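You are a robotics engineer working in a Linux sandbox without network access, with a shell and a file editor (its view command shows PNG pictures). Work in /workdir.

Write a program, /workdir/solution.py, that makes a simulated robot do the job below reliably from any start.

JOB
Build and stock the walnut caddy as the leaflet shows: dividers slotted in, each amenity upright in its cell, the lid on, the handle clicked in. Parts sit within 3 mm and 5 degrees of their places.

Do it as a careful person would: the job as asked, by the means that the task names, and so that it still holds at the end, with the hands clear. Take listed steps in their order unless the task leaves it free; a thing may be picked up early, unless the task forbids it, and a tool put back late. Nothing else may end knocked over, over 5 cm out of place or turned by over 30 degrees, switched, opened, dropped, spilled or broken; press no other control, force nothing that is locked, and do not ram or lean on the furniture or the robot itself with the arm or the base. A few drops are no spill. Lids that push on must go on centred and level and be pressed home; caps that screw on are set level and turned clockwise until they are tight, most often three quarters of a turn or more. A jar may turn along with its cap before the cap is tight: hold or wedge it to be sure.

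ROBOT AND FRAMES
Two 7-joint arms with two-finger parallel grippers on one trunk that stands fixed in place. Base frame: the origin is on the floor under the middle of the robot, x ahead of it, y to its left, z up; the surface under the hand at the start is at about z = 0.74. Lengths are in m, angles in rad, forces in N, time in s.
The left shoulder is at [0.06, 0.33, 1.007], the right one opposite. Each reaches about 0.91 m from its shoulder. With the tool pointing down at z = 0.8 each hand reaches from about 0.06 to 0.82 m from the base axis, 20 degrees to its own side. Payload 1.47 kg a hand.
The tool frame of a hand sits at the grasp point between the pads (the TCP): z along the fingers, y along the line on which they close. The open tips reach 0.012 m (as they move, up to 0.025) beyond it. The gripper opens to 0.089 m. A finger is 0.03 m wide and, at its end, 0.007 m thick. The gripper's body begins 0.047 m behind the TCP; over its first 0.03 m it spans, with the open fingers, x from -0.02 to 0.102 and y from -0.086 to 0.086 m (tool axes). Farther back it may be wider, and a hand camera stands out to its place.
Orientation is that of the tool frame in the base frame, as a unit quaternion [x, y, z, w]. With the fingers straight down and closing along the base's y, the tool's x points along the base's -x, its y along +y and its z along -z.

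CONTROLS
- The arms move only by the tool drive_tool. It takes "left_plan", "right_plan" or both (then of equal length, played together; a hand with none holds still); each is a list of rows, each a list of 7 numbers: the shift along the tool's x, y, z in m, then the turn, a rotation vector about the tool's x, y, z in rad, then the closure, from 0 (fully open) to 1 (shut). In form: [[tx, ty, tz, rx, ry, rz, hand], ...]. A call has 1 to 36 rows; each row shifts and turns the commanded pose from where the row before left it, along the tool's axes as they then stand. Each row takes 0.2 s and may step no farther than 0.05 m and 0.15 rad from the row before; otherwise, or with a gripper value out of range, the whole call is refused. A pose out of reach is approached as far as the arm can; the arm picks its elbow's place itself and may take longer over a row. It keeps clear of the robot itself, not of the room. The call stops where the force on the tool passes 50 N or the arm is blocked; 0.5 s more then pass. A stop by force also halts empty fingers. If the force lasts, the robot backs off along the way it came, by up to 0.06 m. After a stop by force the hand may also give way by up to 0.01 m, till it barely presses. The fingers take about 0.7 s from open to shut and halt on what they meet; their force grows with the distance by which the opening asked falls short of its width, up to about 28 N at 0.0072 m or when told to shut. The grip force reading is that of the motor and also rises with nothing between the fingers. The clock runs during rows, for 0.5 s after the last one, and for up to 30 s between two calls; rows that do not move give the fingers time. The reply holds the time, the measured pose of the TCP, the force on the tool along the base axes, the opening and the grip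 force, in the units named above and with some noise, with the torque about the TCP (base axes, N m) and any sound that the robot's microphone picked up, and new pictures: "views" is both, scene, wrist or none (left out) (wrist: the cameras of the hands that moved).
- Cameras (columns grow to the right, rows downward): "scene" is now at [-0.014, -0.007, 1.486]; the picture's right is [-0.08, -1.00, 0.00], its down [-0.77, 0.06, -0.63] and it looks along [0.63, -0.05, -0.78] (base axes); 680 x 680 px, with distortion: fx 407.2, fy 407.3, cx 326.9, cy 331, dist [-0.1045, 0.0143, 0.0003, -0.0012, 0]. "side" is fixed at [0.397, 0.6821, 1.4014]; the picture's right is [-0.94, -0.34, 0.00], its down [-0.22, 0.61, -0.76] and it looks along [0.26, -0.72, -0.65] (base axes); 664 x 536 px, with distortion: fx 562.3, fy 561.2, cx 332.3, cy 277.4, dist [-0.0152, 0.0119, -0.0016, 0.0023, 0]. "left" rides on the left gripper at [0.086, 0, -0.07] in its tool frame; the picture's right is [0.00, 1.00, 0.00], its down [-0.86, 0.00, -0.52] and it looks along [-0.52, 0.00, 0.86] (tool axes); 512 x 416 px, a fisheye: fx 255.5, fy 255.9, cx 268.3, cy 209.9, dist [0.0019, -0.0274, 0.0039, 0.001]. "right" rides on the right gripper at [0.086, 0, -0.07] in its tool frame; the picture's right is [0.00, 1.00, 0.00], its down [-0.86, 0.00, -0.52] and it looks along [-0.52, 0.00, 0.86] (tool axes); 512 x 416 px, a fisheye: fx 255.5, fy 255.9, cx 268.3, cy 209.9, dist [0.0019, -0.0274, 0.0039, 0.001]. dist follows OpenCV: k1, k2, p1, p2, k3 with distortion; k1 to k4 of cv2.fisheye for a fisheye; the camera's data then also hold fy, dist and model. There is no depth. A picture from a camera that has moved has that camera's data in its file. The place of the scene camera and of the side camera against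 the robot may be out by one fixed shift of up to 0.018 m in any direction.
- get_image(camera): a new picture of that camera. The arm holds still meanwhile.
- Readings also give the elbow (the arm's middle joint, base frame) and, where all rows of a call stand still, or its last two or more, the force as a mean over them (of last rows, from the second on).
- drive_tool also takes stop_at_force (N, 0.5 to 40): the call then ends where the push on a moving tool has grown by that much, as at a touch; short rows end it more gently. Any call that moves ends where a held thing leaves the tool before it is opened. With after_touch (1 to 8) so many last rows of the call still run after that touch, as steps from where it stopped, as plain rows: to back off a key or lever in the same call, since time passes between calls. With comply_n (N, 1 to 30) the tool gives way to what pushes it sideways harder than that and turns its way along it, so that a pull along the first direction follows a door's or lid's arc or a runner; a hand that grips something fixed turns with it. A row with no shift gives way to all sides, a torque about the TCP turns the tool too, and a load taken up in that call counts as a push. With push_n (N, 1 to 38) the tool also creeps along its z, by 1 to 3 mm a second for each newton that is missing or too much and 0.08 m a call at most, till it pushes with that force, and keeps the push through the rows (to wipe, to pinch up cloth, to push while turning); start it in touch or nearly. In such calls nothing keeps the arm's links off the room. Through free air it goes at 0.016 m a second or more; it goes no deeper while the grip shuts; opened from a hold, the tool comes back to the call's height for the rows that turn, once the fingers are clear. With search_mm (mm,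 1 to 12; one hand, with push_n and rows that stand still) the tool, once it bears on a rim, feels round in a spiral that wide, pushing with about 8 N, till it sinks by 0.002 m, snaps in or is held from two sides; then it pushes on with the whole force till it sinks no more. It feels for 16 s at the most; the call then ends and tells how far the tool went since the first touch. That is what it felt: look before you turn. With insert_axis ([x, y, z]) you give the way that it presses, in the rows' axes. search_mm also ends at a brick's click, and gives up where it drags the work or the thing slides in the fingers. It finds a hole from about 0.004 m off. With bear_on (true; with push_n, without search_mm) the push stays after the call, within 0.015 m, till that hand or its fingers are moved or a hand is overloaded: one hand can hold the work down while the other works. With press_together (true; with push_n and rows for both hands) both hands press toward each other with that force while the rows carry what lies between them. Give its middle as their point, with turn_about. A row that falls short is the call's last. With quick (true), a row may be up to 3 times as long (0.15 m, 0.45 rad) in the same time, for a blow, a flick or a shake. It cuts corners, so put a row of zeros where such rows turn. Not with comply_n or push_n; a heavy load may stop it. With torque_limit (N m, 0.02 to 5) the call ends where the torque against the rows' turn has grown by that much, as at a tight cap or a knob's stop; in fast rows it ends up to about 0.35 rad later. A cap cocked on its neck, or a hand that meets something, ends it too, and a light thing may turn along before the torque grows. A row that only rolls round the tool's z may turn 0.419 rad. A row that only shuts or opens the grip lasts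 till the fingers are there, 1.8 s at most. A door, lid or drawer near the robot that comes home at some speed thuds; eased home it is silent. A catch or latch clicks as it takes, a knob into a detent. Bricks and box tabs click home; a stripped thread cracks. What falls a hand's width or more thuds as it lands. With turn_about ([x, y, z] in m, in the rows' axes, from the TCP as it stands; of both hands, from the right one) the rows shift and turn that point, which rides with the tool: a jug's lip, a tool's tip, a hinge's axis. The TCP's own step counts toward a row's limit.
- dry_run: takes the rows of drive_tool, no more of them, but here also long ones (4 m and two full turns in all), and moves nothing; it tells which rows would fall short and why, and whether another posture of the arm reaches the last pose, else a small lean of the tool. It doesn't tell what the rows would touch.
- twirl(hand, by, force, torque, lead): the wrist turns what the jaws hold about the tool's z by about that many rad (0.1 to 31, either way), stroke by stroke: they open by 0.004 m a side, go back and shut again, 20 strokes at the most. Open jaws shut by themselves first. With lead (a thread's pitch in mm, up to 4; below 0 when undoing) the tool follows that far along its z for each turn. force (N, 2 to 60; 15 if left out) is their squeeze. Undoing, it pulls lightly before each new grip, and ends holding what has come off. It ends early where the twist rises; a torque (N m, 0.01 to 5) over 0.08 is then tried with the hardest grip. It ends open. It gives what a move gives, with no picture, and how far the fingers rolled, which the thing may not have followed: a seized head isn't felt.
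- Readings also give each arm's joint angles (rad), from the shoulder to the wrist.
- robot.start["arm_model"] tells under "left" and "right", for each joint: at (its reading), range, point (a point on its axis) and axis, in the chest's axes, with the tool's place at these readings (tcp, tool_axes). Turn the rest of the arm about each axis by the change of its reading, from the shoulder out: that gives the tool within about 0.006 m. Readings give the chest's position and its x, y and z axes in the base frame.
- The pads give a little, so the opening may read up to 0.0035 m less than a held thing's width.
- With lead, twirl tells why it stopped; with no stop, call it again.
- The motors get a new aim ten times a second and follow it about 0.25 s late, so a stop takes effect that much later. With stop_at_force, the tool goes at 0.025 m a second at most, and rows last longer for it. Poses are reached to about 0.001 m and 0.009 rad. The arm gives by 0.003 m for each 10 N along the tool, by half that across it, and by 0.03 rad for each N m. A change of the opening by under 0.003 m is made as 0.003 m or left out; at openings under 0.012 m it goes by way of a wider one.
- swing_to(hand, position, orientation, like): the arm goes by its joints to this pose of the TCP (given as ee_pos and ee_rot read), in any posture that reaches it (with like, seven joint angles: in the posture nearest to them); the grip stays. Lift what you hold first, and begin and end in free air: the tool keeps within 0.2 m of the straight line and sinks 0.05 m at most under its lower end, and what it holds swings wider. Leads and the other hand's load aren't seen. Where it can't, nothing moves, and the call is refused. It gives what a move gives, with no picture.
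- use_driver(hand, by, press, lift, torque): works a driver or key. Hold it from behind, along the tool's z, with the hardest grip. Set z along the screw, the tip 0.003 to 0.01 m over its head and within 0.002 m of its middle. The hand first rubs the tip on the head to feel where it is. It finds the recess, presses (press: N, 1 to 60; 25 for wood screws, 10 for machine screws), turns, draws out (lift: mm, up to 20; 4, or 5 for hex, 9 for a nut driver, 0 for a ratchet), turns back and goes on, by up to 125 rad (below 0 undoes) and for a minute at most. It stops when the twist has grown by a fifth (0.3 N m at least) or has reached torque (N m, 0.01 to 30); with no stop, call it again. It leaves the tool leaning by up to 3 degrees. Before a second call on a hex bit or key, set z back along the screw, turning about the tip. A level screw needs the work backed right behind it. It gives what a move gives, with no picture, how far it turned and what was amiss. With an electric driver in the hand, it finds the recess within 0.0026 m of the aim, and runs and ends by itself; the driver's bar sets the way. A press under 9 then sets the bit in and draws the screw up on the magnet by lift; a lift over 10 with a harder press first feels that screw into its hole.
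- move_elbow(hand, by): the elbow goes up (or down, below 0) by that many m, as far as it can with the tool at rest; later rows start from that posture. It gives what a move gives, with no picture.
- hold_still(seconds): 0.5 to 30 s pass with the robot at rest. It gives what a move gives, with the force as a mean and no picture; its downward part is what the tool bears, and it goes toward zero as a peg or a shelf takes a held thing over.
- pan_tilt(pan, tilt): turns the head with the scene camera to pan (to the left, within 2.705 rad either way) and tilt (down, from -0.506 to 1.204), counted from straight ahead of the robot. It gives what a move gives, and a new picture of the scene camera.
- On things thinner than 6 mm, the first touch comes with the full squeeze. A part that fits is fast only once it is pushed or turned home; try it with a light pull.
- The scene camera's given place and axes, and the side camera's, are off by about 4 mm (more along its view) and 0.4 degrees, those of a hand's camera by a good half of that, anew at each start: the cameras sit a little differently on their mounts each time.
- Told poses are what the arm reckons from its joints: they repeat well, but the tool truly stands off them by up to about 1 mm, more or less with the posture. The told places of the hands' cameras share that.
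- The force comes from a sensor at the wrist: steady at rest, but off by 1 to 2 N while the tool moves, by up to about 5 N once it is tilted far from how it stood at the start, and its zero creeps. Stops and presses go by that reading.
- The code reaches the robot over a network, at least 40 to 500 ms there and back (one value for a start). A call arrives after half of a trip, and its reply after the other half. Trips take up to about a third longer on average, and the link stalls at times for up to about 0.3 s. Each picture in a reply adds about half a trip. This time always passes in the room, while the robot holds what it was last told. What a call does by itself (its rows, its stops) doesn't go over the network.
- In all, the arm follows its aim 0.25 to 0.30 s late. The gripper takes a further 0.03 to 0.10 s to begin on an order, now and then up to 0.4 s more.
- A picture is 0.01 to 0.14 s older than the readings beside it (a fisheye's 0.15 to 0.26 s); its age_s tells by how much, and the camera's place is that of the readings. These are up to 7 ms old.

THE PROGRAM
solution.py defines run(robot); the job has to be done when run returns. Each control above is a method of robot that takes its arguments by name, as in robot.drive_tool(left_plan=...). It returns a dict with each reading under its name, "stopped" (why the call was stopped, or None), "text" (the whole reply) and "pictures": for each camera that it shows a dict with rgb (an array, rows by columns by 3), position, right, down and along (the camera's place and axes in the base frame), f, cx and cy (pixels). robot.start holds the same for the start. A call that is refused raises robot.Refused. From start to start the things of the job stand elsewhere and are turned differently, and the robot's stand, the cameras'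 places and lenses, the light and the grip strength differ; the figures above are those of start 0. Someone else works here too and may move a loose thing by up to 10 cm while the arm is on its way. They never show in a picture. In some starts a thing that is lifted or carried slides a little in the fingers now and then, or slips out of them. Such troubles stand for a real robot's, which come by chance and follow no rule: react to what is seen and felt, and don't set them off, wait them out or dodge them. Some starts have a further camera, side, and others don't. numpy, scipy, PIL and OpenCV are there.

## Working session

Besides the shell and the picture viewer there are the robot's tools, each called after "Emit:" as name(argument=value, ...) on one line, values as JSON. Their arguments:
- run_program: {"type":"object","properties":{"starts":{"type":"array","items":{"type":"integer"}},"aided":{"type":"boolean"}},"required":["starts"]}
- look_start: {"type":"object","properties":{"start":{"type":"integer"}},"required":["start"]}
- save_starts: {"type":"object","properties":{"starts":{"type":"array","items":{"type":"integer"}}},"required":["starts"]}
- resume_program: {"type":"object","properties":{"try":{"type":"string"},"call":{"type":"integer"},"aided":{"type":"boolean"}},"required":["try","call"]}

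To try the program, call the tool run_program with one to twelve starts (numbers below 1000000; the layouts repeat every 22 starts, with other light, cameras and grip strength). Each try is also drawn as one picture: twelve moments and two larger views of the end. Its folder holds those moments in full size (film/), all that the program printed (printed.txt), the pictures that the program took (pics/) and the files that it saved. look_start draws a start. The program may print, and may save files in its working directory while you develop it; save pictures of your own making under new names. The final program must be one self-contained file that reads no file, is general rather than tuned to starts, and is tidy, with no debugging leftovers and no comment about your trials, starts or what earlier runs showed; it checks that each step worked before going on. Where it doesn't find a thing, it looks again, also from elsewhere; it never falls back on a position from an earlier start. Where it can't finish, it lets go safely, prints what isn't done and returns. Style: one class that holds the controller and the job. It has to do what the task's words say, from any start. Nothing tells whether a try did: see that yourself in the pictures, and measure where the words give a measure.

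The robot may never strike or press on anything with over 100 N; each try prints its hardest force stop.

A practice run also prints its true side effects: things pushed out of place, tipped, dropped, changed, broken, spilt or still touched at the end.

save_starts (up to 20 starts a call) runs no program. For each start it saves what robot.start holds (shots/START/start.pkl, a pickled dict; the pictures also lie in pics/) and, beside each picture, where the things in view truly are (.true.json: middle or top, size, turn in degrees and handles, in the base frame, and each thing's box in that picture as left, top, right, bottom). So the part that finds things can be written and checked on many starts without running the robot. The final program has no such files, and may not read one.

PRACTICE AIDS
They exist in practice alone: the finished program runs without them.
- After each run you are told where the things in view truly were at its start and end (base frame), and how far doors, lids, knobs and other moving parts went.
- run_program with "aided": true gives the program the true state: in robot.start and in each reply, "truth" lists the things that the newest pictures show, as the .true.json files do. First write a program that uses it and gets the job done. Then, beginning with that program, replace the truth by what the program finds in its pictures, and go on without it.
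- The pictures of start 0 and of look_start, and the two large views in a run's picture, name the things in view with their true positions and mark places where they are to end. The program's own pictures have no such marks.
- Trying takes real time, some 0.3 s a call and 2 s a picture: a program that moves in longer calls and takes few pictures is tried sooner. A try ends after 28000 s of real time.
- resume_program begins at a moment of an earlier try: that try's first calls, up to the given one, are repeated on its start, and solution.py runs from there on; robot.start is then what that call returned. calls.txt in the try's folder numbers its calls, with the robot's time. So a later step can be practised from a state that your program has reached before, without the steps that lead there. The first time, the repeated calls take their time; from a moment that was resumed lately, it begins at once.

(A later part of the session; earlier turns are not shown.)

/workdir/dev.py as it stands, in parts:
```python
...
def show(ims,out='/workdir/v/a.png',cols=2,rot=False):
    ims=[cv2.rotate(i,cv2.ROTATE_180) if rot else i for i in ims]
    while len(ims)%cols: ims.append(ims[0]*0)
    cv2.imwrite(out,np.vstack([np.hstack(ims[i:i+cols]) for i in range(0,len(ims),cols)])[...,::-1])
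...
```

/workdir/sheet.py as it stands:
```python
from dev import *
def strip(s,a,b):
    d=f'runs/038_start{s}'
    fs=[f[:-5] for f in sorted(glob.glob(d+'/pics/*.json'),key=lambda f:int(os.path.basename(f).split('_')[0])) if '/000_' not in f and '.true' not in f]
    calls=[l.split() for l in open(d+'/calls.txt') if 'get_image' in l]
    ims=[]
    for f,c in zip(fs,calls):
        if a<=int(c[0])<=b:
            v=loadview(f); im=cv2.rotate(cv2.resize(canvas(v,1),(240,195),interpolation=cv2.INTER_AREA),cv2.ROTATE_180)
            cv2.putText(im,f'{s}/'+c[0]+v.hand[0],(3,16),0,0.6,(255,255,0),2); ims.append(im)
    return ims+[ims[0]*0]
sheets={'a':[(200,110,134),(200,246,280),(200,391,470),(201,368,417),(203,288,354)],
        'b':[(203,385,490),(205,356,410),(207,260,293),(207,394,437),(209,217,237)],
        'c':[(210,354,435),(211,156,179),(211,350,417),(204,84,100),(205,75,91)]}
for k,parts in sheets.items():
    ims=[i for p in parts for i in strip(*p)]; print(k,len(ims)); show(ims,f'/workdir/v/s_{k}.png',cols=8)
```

View /workdir/v/s_a.png

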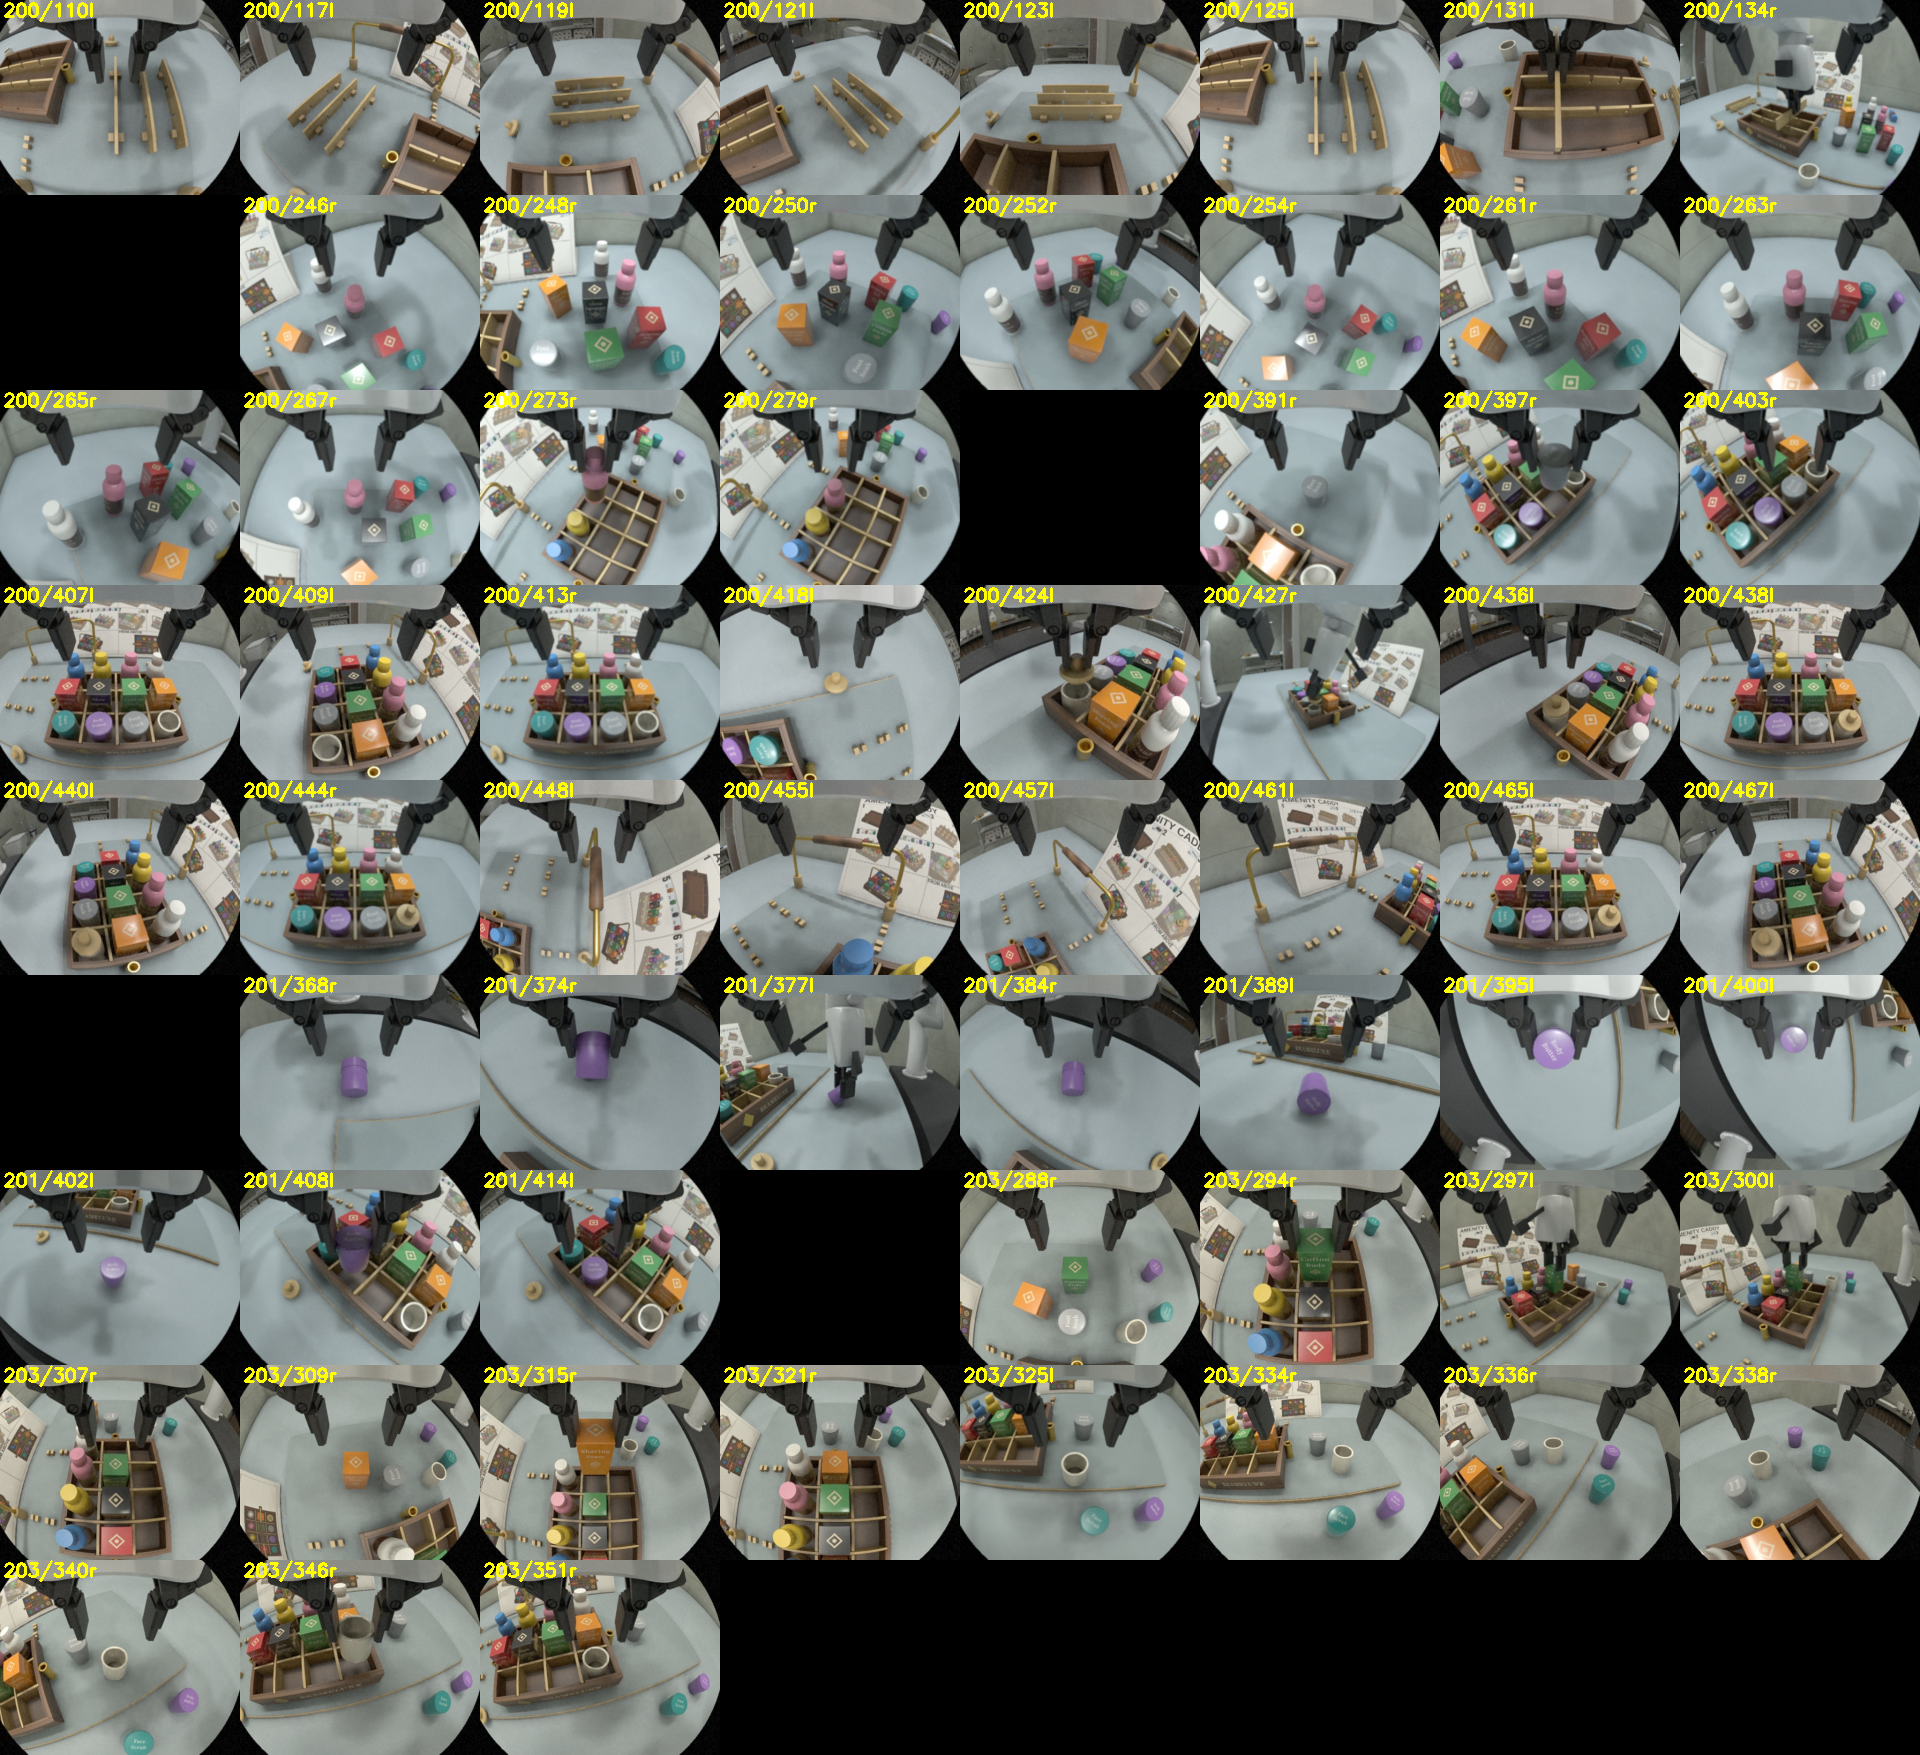

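View /workdir/v/s_b.png

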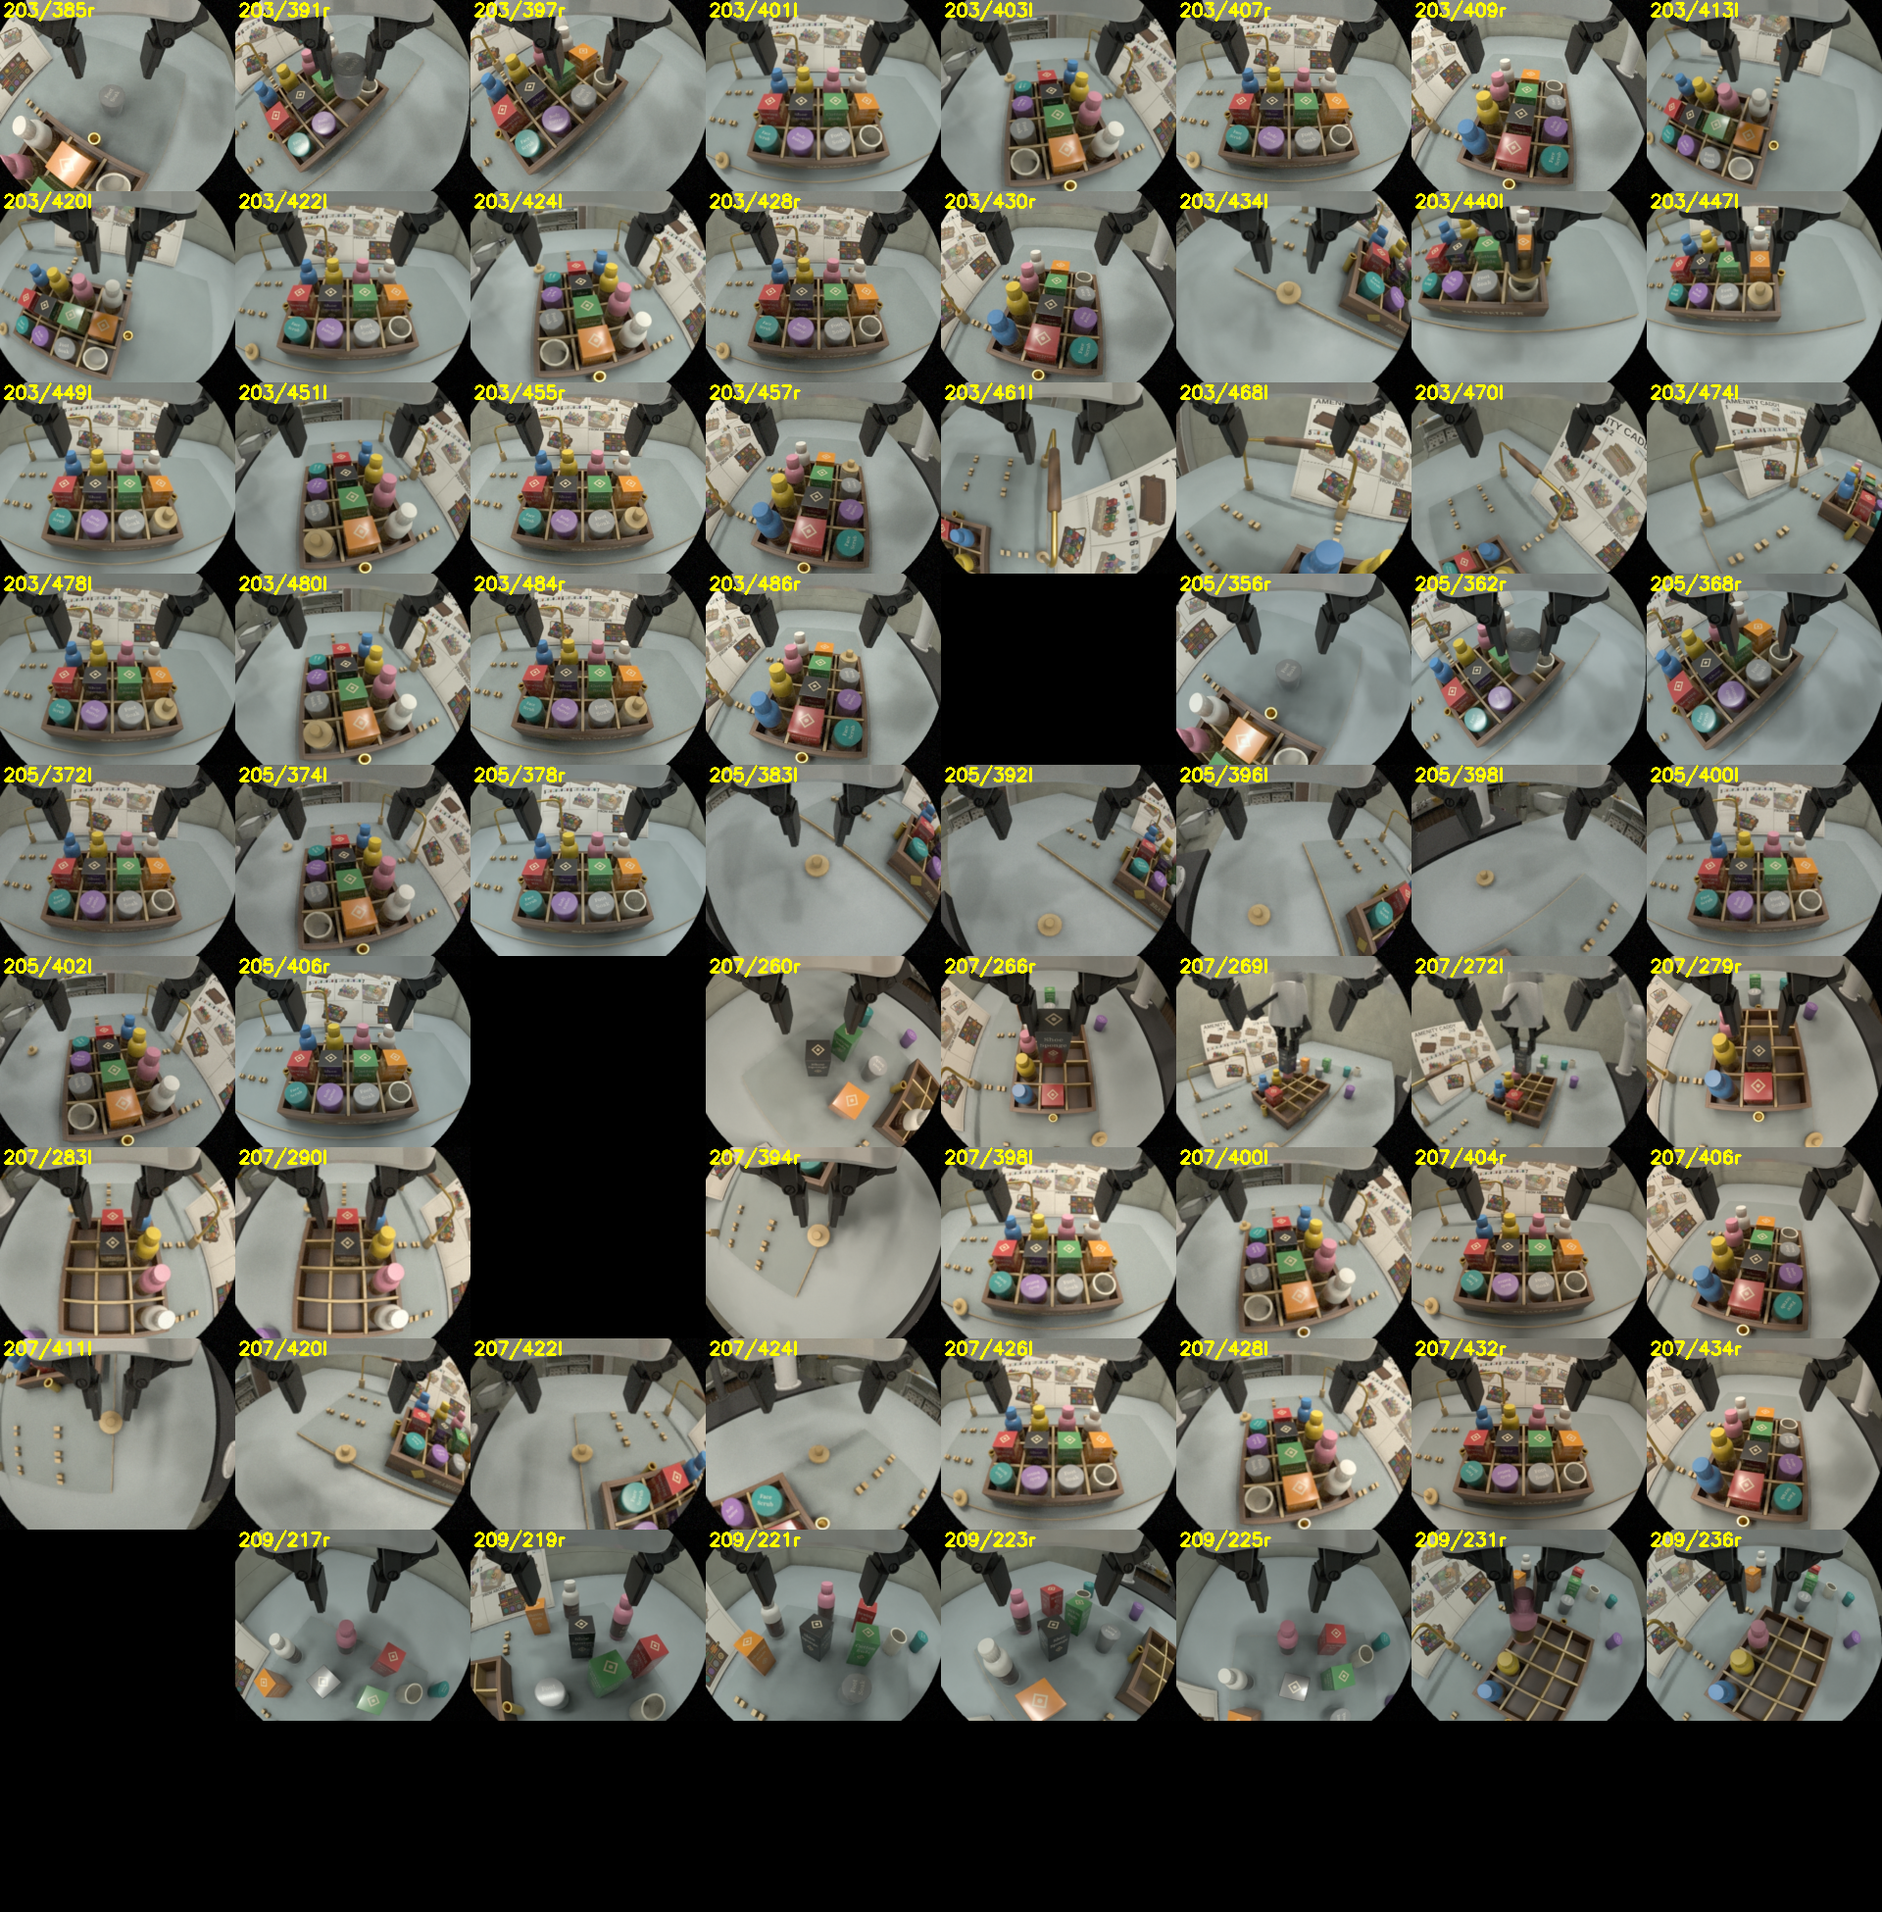

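View /workdir/v/s_c.png

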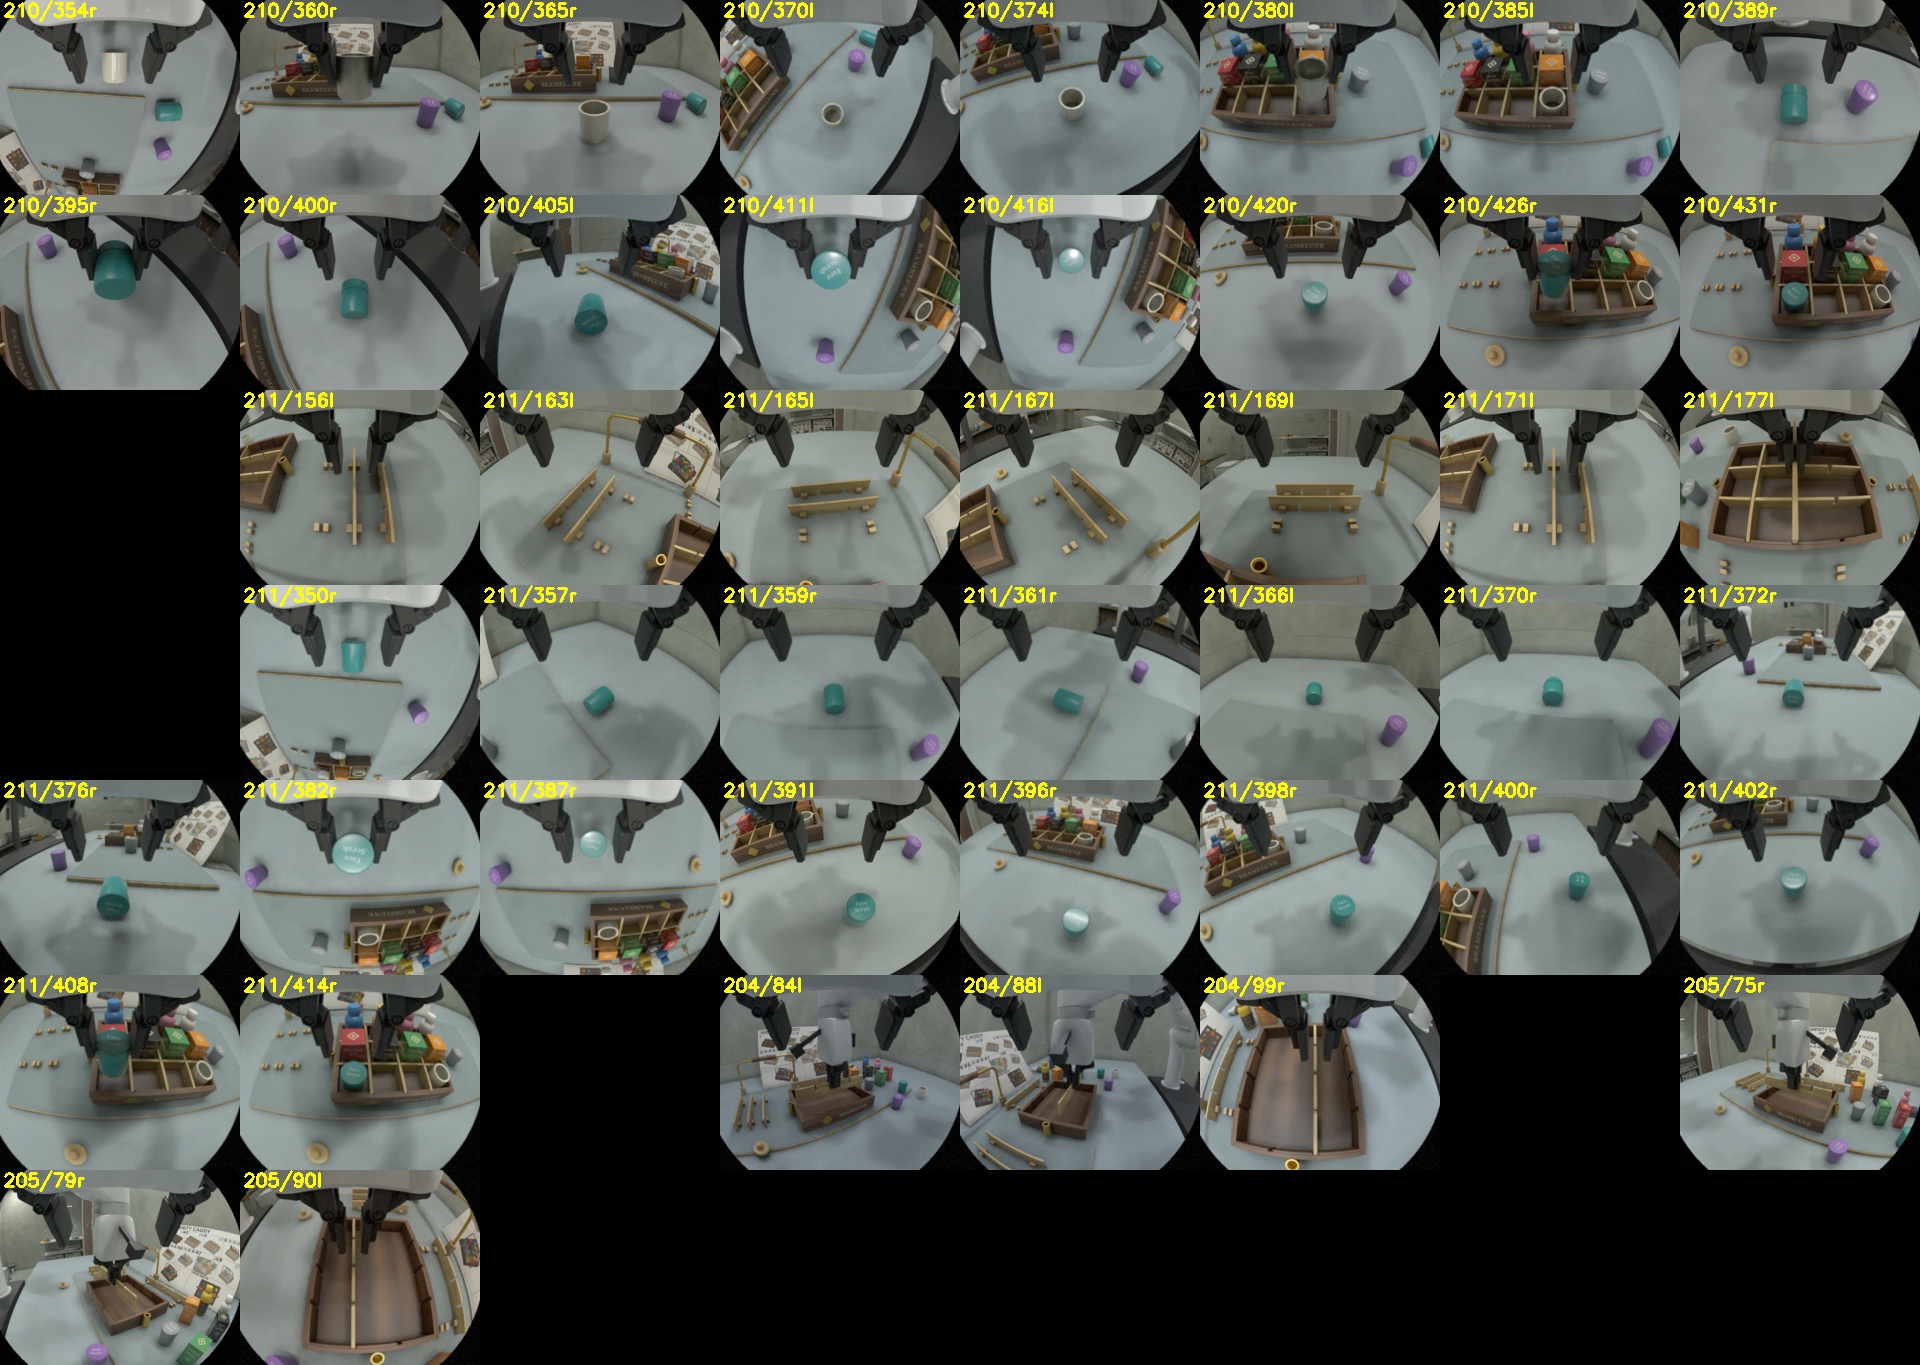

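```bash
cd /workdir && python - <<'EOF'
import re
s=open('sheet.py').read()
s=s[:s.index('sheets=')]+"ims=[i for p in [(201,59,94),(204,59,83),(210,59,111),(211,59,92)] for i in strip(*p)]; print(len(ims)); show(ims,'/workdir/v/s_d.png',cols=8)\n"
exec(s)
EOF
grep -n "#" solution.py | cut -c1-140; grep -niE "\b(trials?|debug|todo|truth|aided|start [0-9]|pickle|imwrite|imread|sleep)\b|open\(" solution.py | cut -c1-130; grep -n "print(" solution.py; grep -c "^class " solution.py; md5sum solution.py
```

```text
49
30:# The leaflet's plan: rows from the back to the front, each from the left to the right.
38:# Least merit of a pose: found by a search, found by the last search, and only checked.
45:# How the colours show, as clusters of tones relative to the table: share, means, spreads, correlations.
97:# ---------------------------------------------------------------- poses
178:# ---------------------------------------------------------------- arm kinematics
321:# ---------------------------------------------------------------- solids (made in mm, kept in m)
690:# ---------------------------------------------------------------- pictures
819:# ---------------------------------------------------------------- finding shapes by colour
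919:# ---------------------------------------------------------------- fitting shapes to edges
1081:# ---------------------------------------------------------------- the controller
1152:    # ------------------------------------------------------------ moving
1224:    # ------------------------------------------------------------ planning ways
1314:    # ------------------------------------------------------------ looking
1438:    # ------------------------------------------------------------ finding things
1631:    # ------------------------------------------------------------ planning transfers
1784:    # ------------------------------------------------------------ picking and putting down
2049:    # ------------------------------------------------------------ the job
908:        trials = [frame] + [turned(frame, axis * a, centre) for axis in turns for a in (-angle, angle)]
909:        scores = np.array([agreement(views, thing, trial, offsets, 150) for trial in trials])
910:        trial, offset = np.unravel_index(scores.argmax(), scores.shape)
911:        frame = shifted(trials[trial], offsets[offset])
1075:    own, other = (contrast(views, shape, trial) for trial in (frame, upended(shape, frame)))
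1452:    def trials(self, thing, views, floors, tilts):
1466:        found.sort(key=lambda trial: -trial[0])
1482:            trials = self.trials(thing, views, floors, tilts) + ([] if guess is None else [guess])
1483:            trials = [(best_views(views, shape, apply(frame, shape.core)), thing, frame) for frame in trials]
1484:            fits = [refine(*trial) for trial in trials]
1486:                fits += [refine_freely(*trial) for trial in trials[:2 * len(floors)]]
1619:        trials = [turned(start, Z * a * DEG, start[:3, 3]) for a in spread(30, 6)]
1620:        scores = np.array([agreement(views, self.tray, trial, offsets) for trial in trials])
1621:        trial, offset = np.unravel_index(scores.argmax(), scores.shape)
1622:        self.move_tray(climb(views, self.tray, shifted(trials[trial], offsets[offset]), 3 * MM, 2 * DEG)[0])
1901:            trial = shifted(target, offset)
1902:            if self.drive(hand, [self.tool_for(thing, trial, depth + 5 * MM)], step=0.012):
1904:                self.feel_to(hand, shifted(self.tool_for(thing, trial, -3 * MM), lag), 4, (2 if spacing else 3) * MM)
1953:            trial = target @ pose((-1.3 * MM * way, across * MM, 0), turn(Y * slope * way))
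1954:            clear = self.drive(hand, [self.tool_for(thing, trial, 0.039)], step=0.01, angle=0.03)
1956:            if clear and self.feel_to(hand, self.tool_for(thing, trial, 0.030), 3, MM):
2180:                print("Stopped:", trouble)
2182:        print("Not done: " + ", ".join(left) if left else "The caddy is built and stocked.")
1
a42888083871ffaa0522f286f1ad6262  solution.py
```

View /workdir/runs/038_start211/film.png

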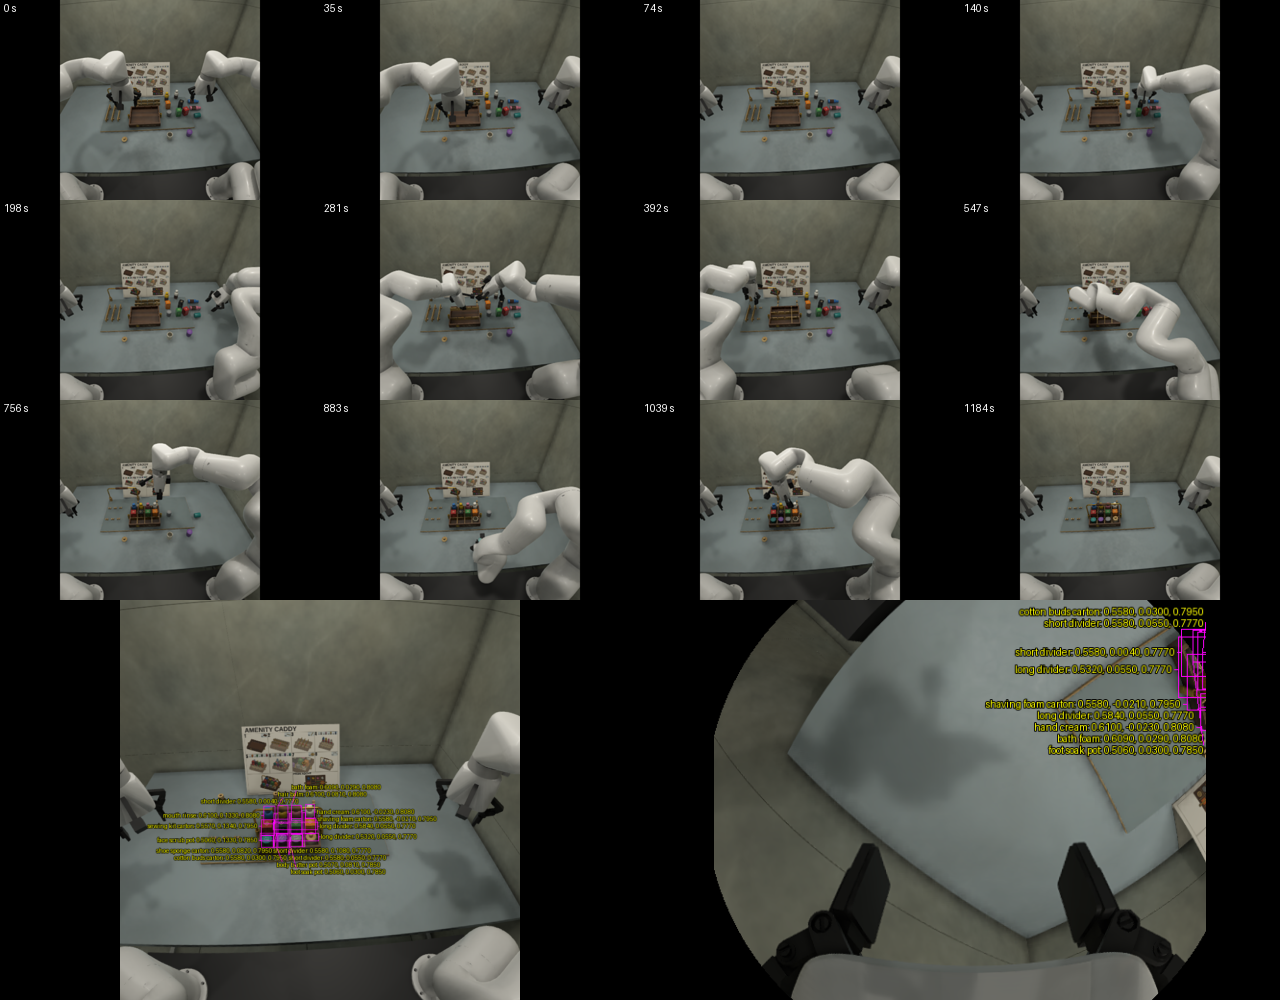

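View /workdir/v/s_d.png

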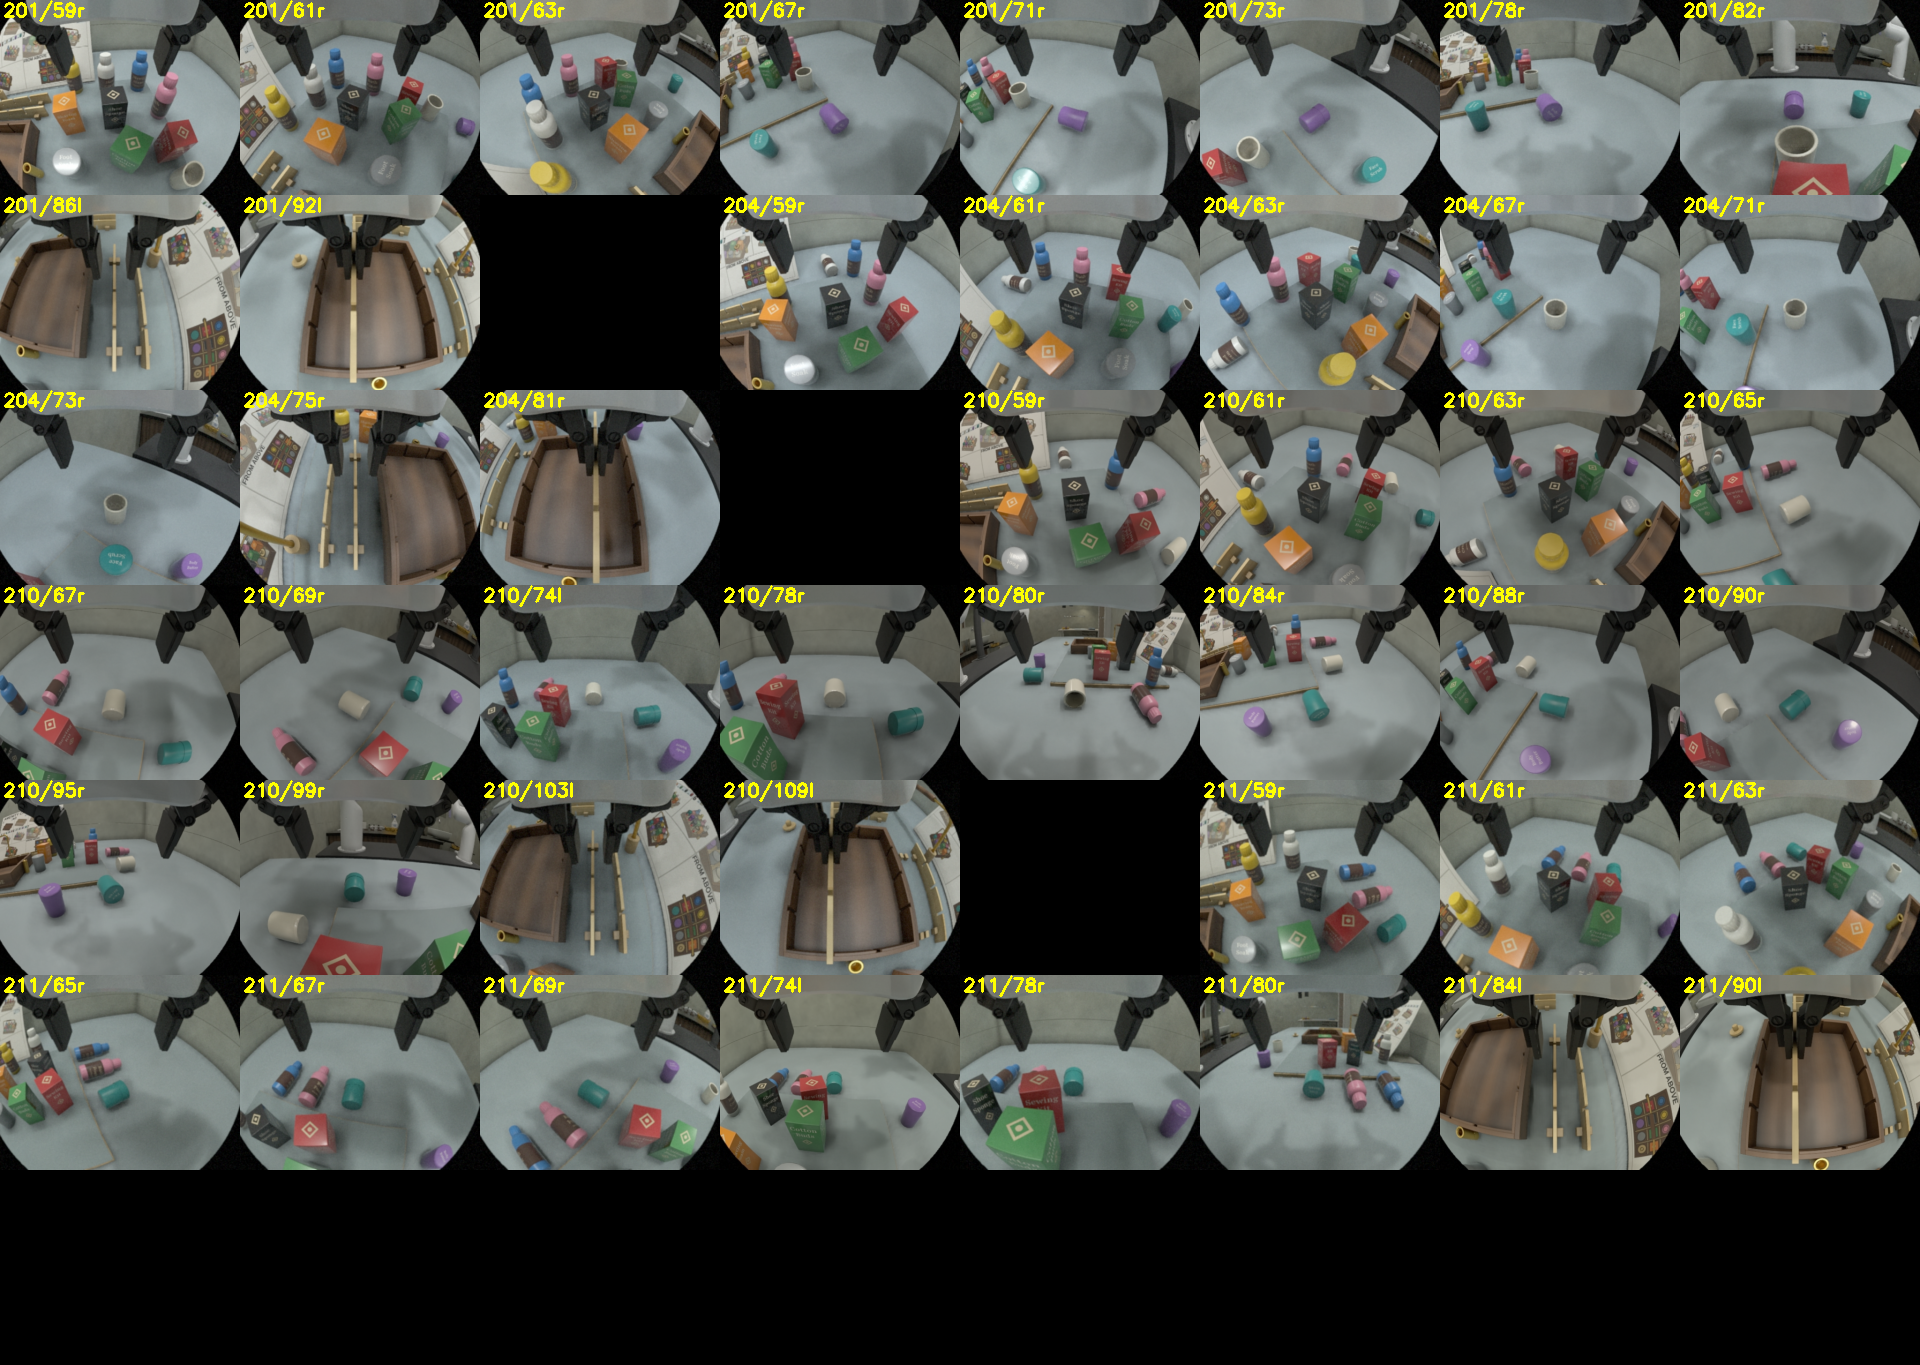

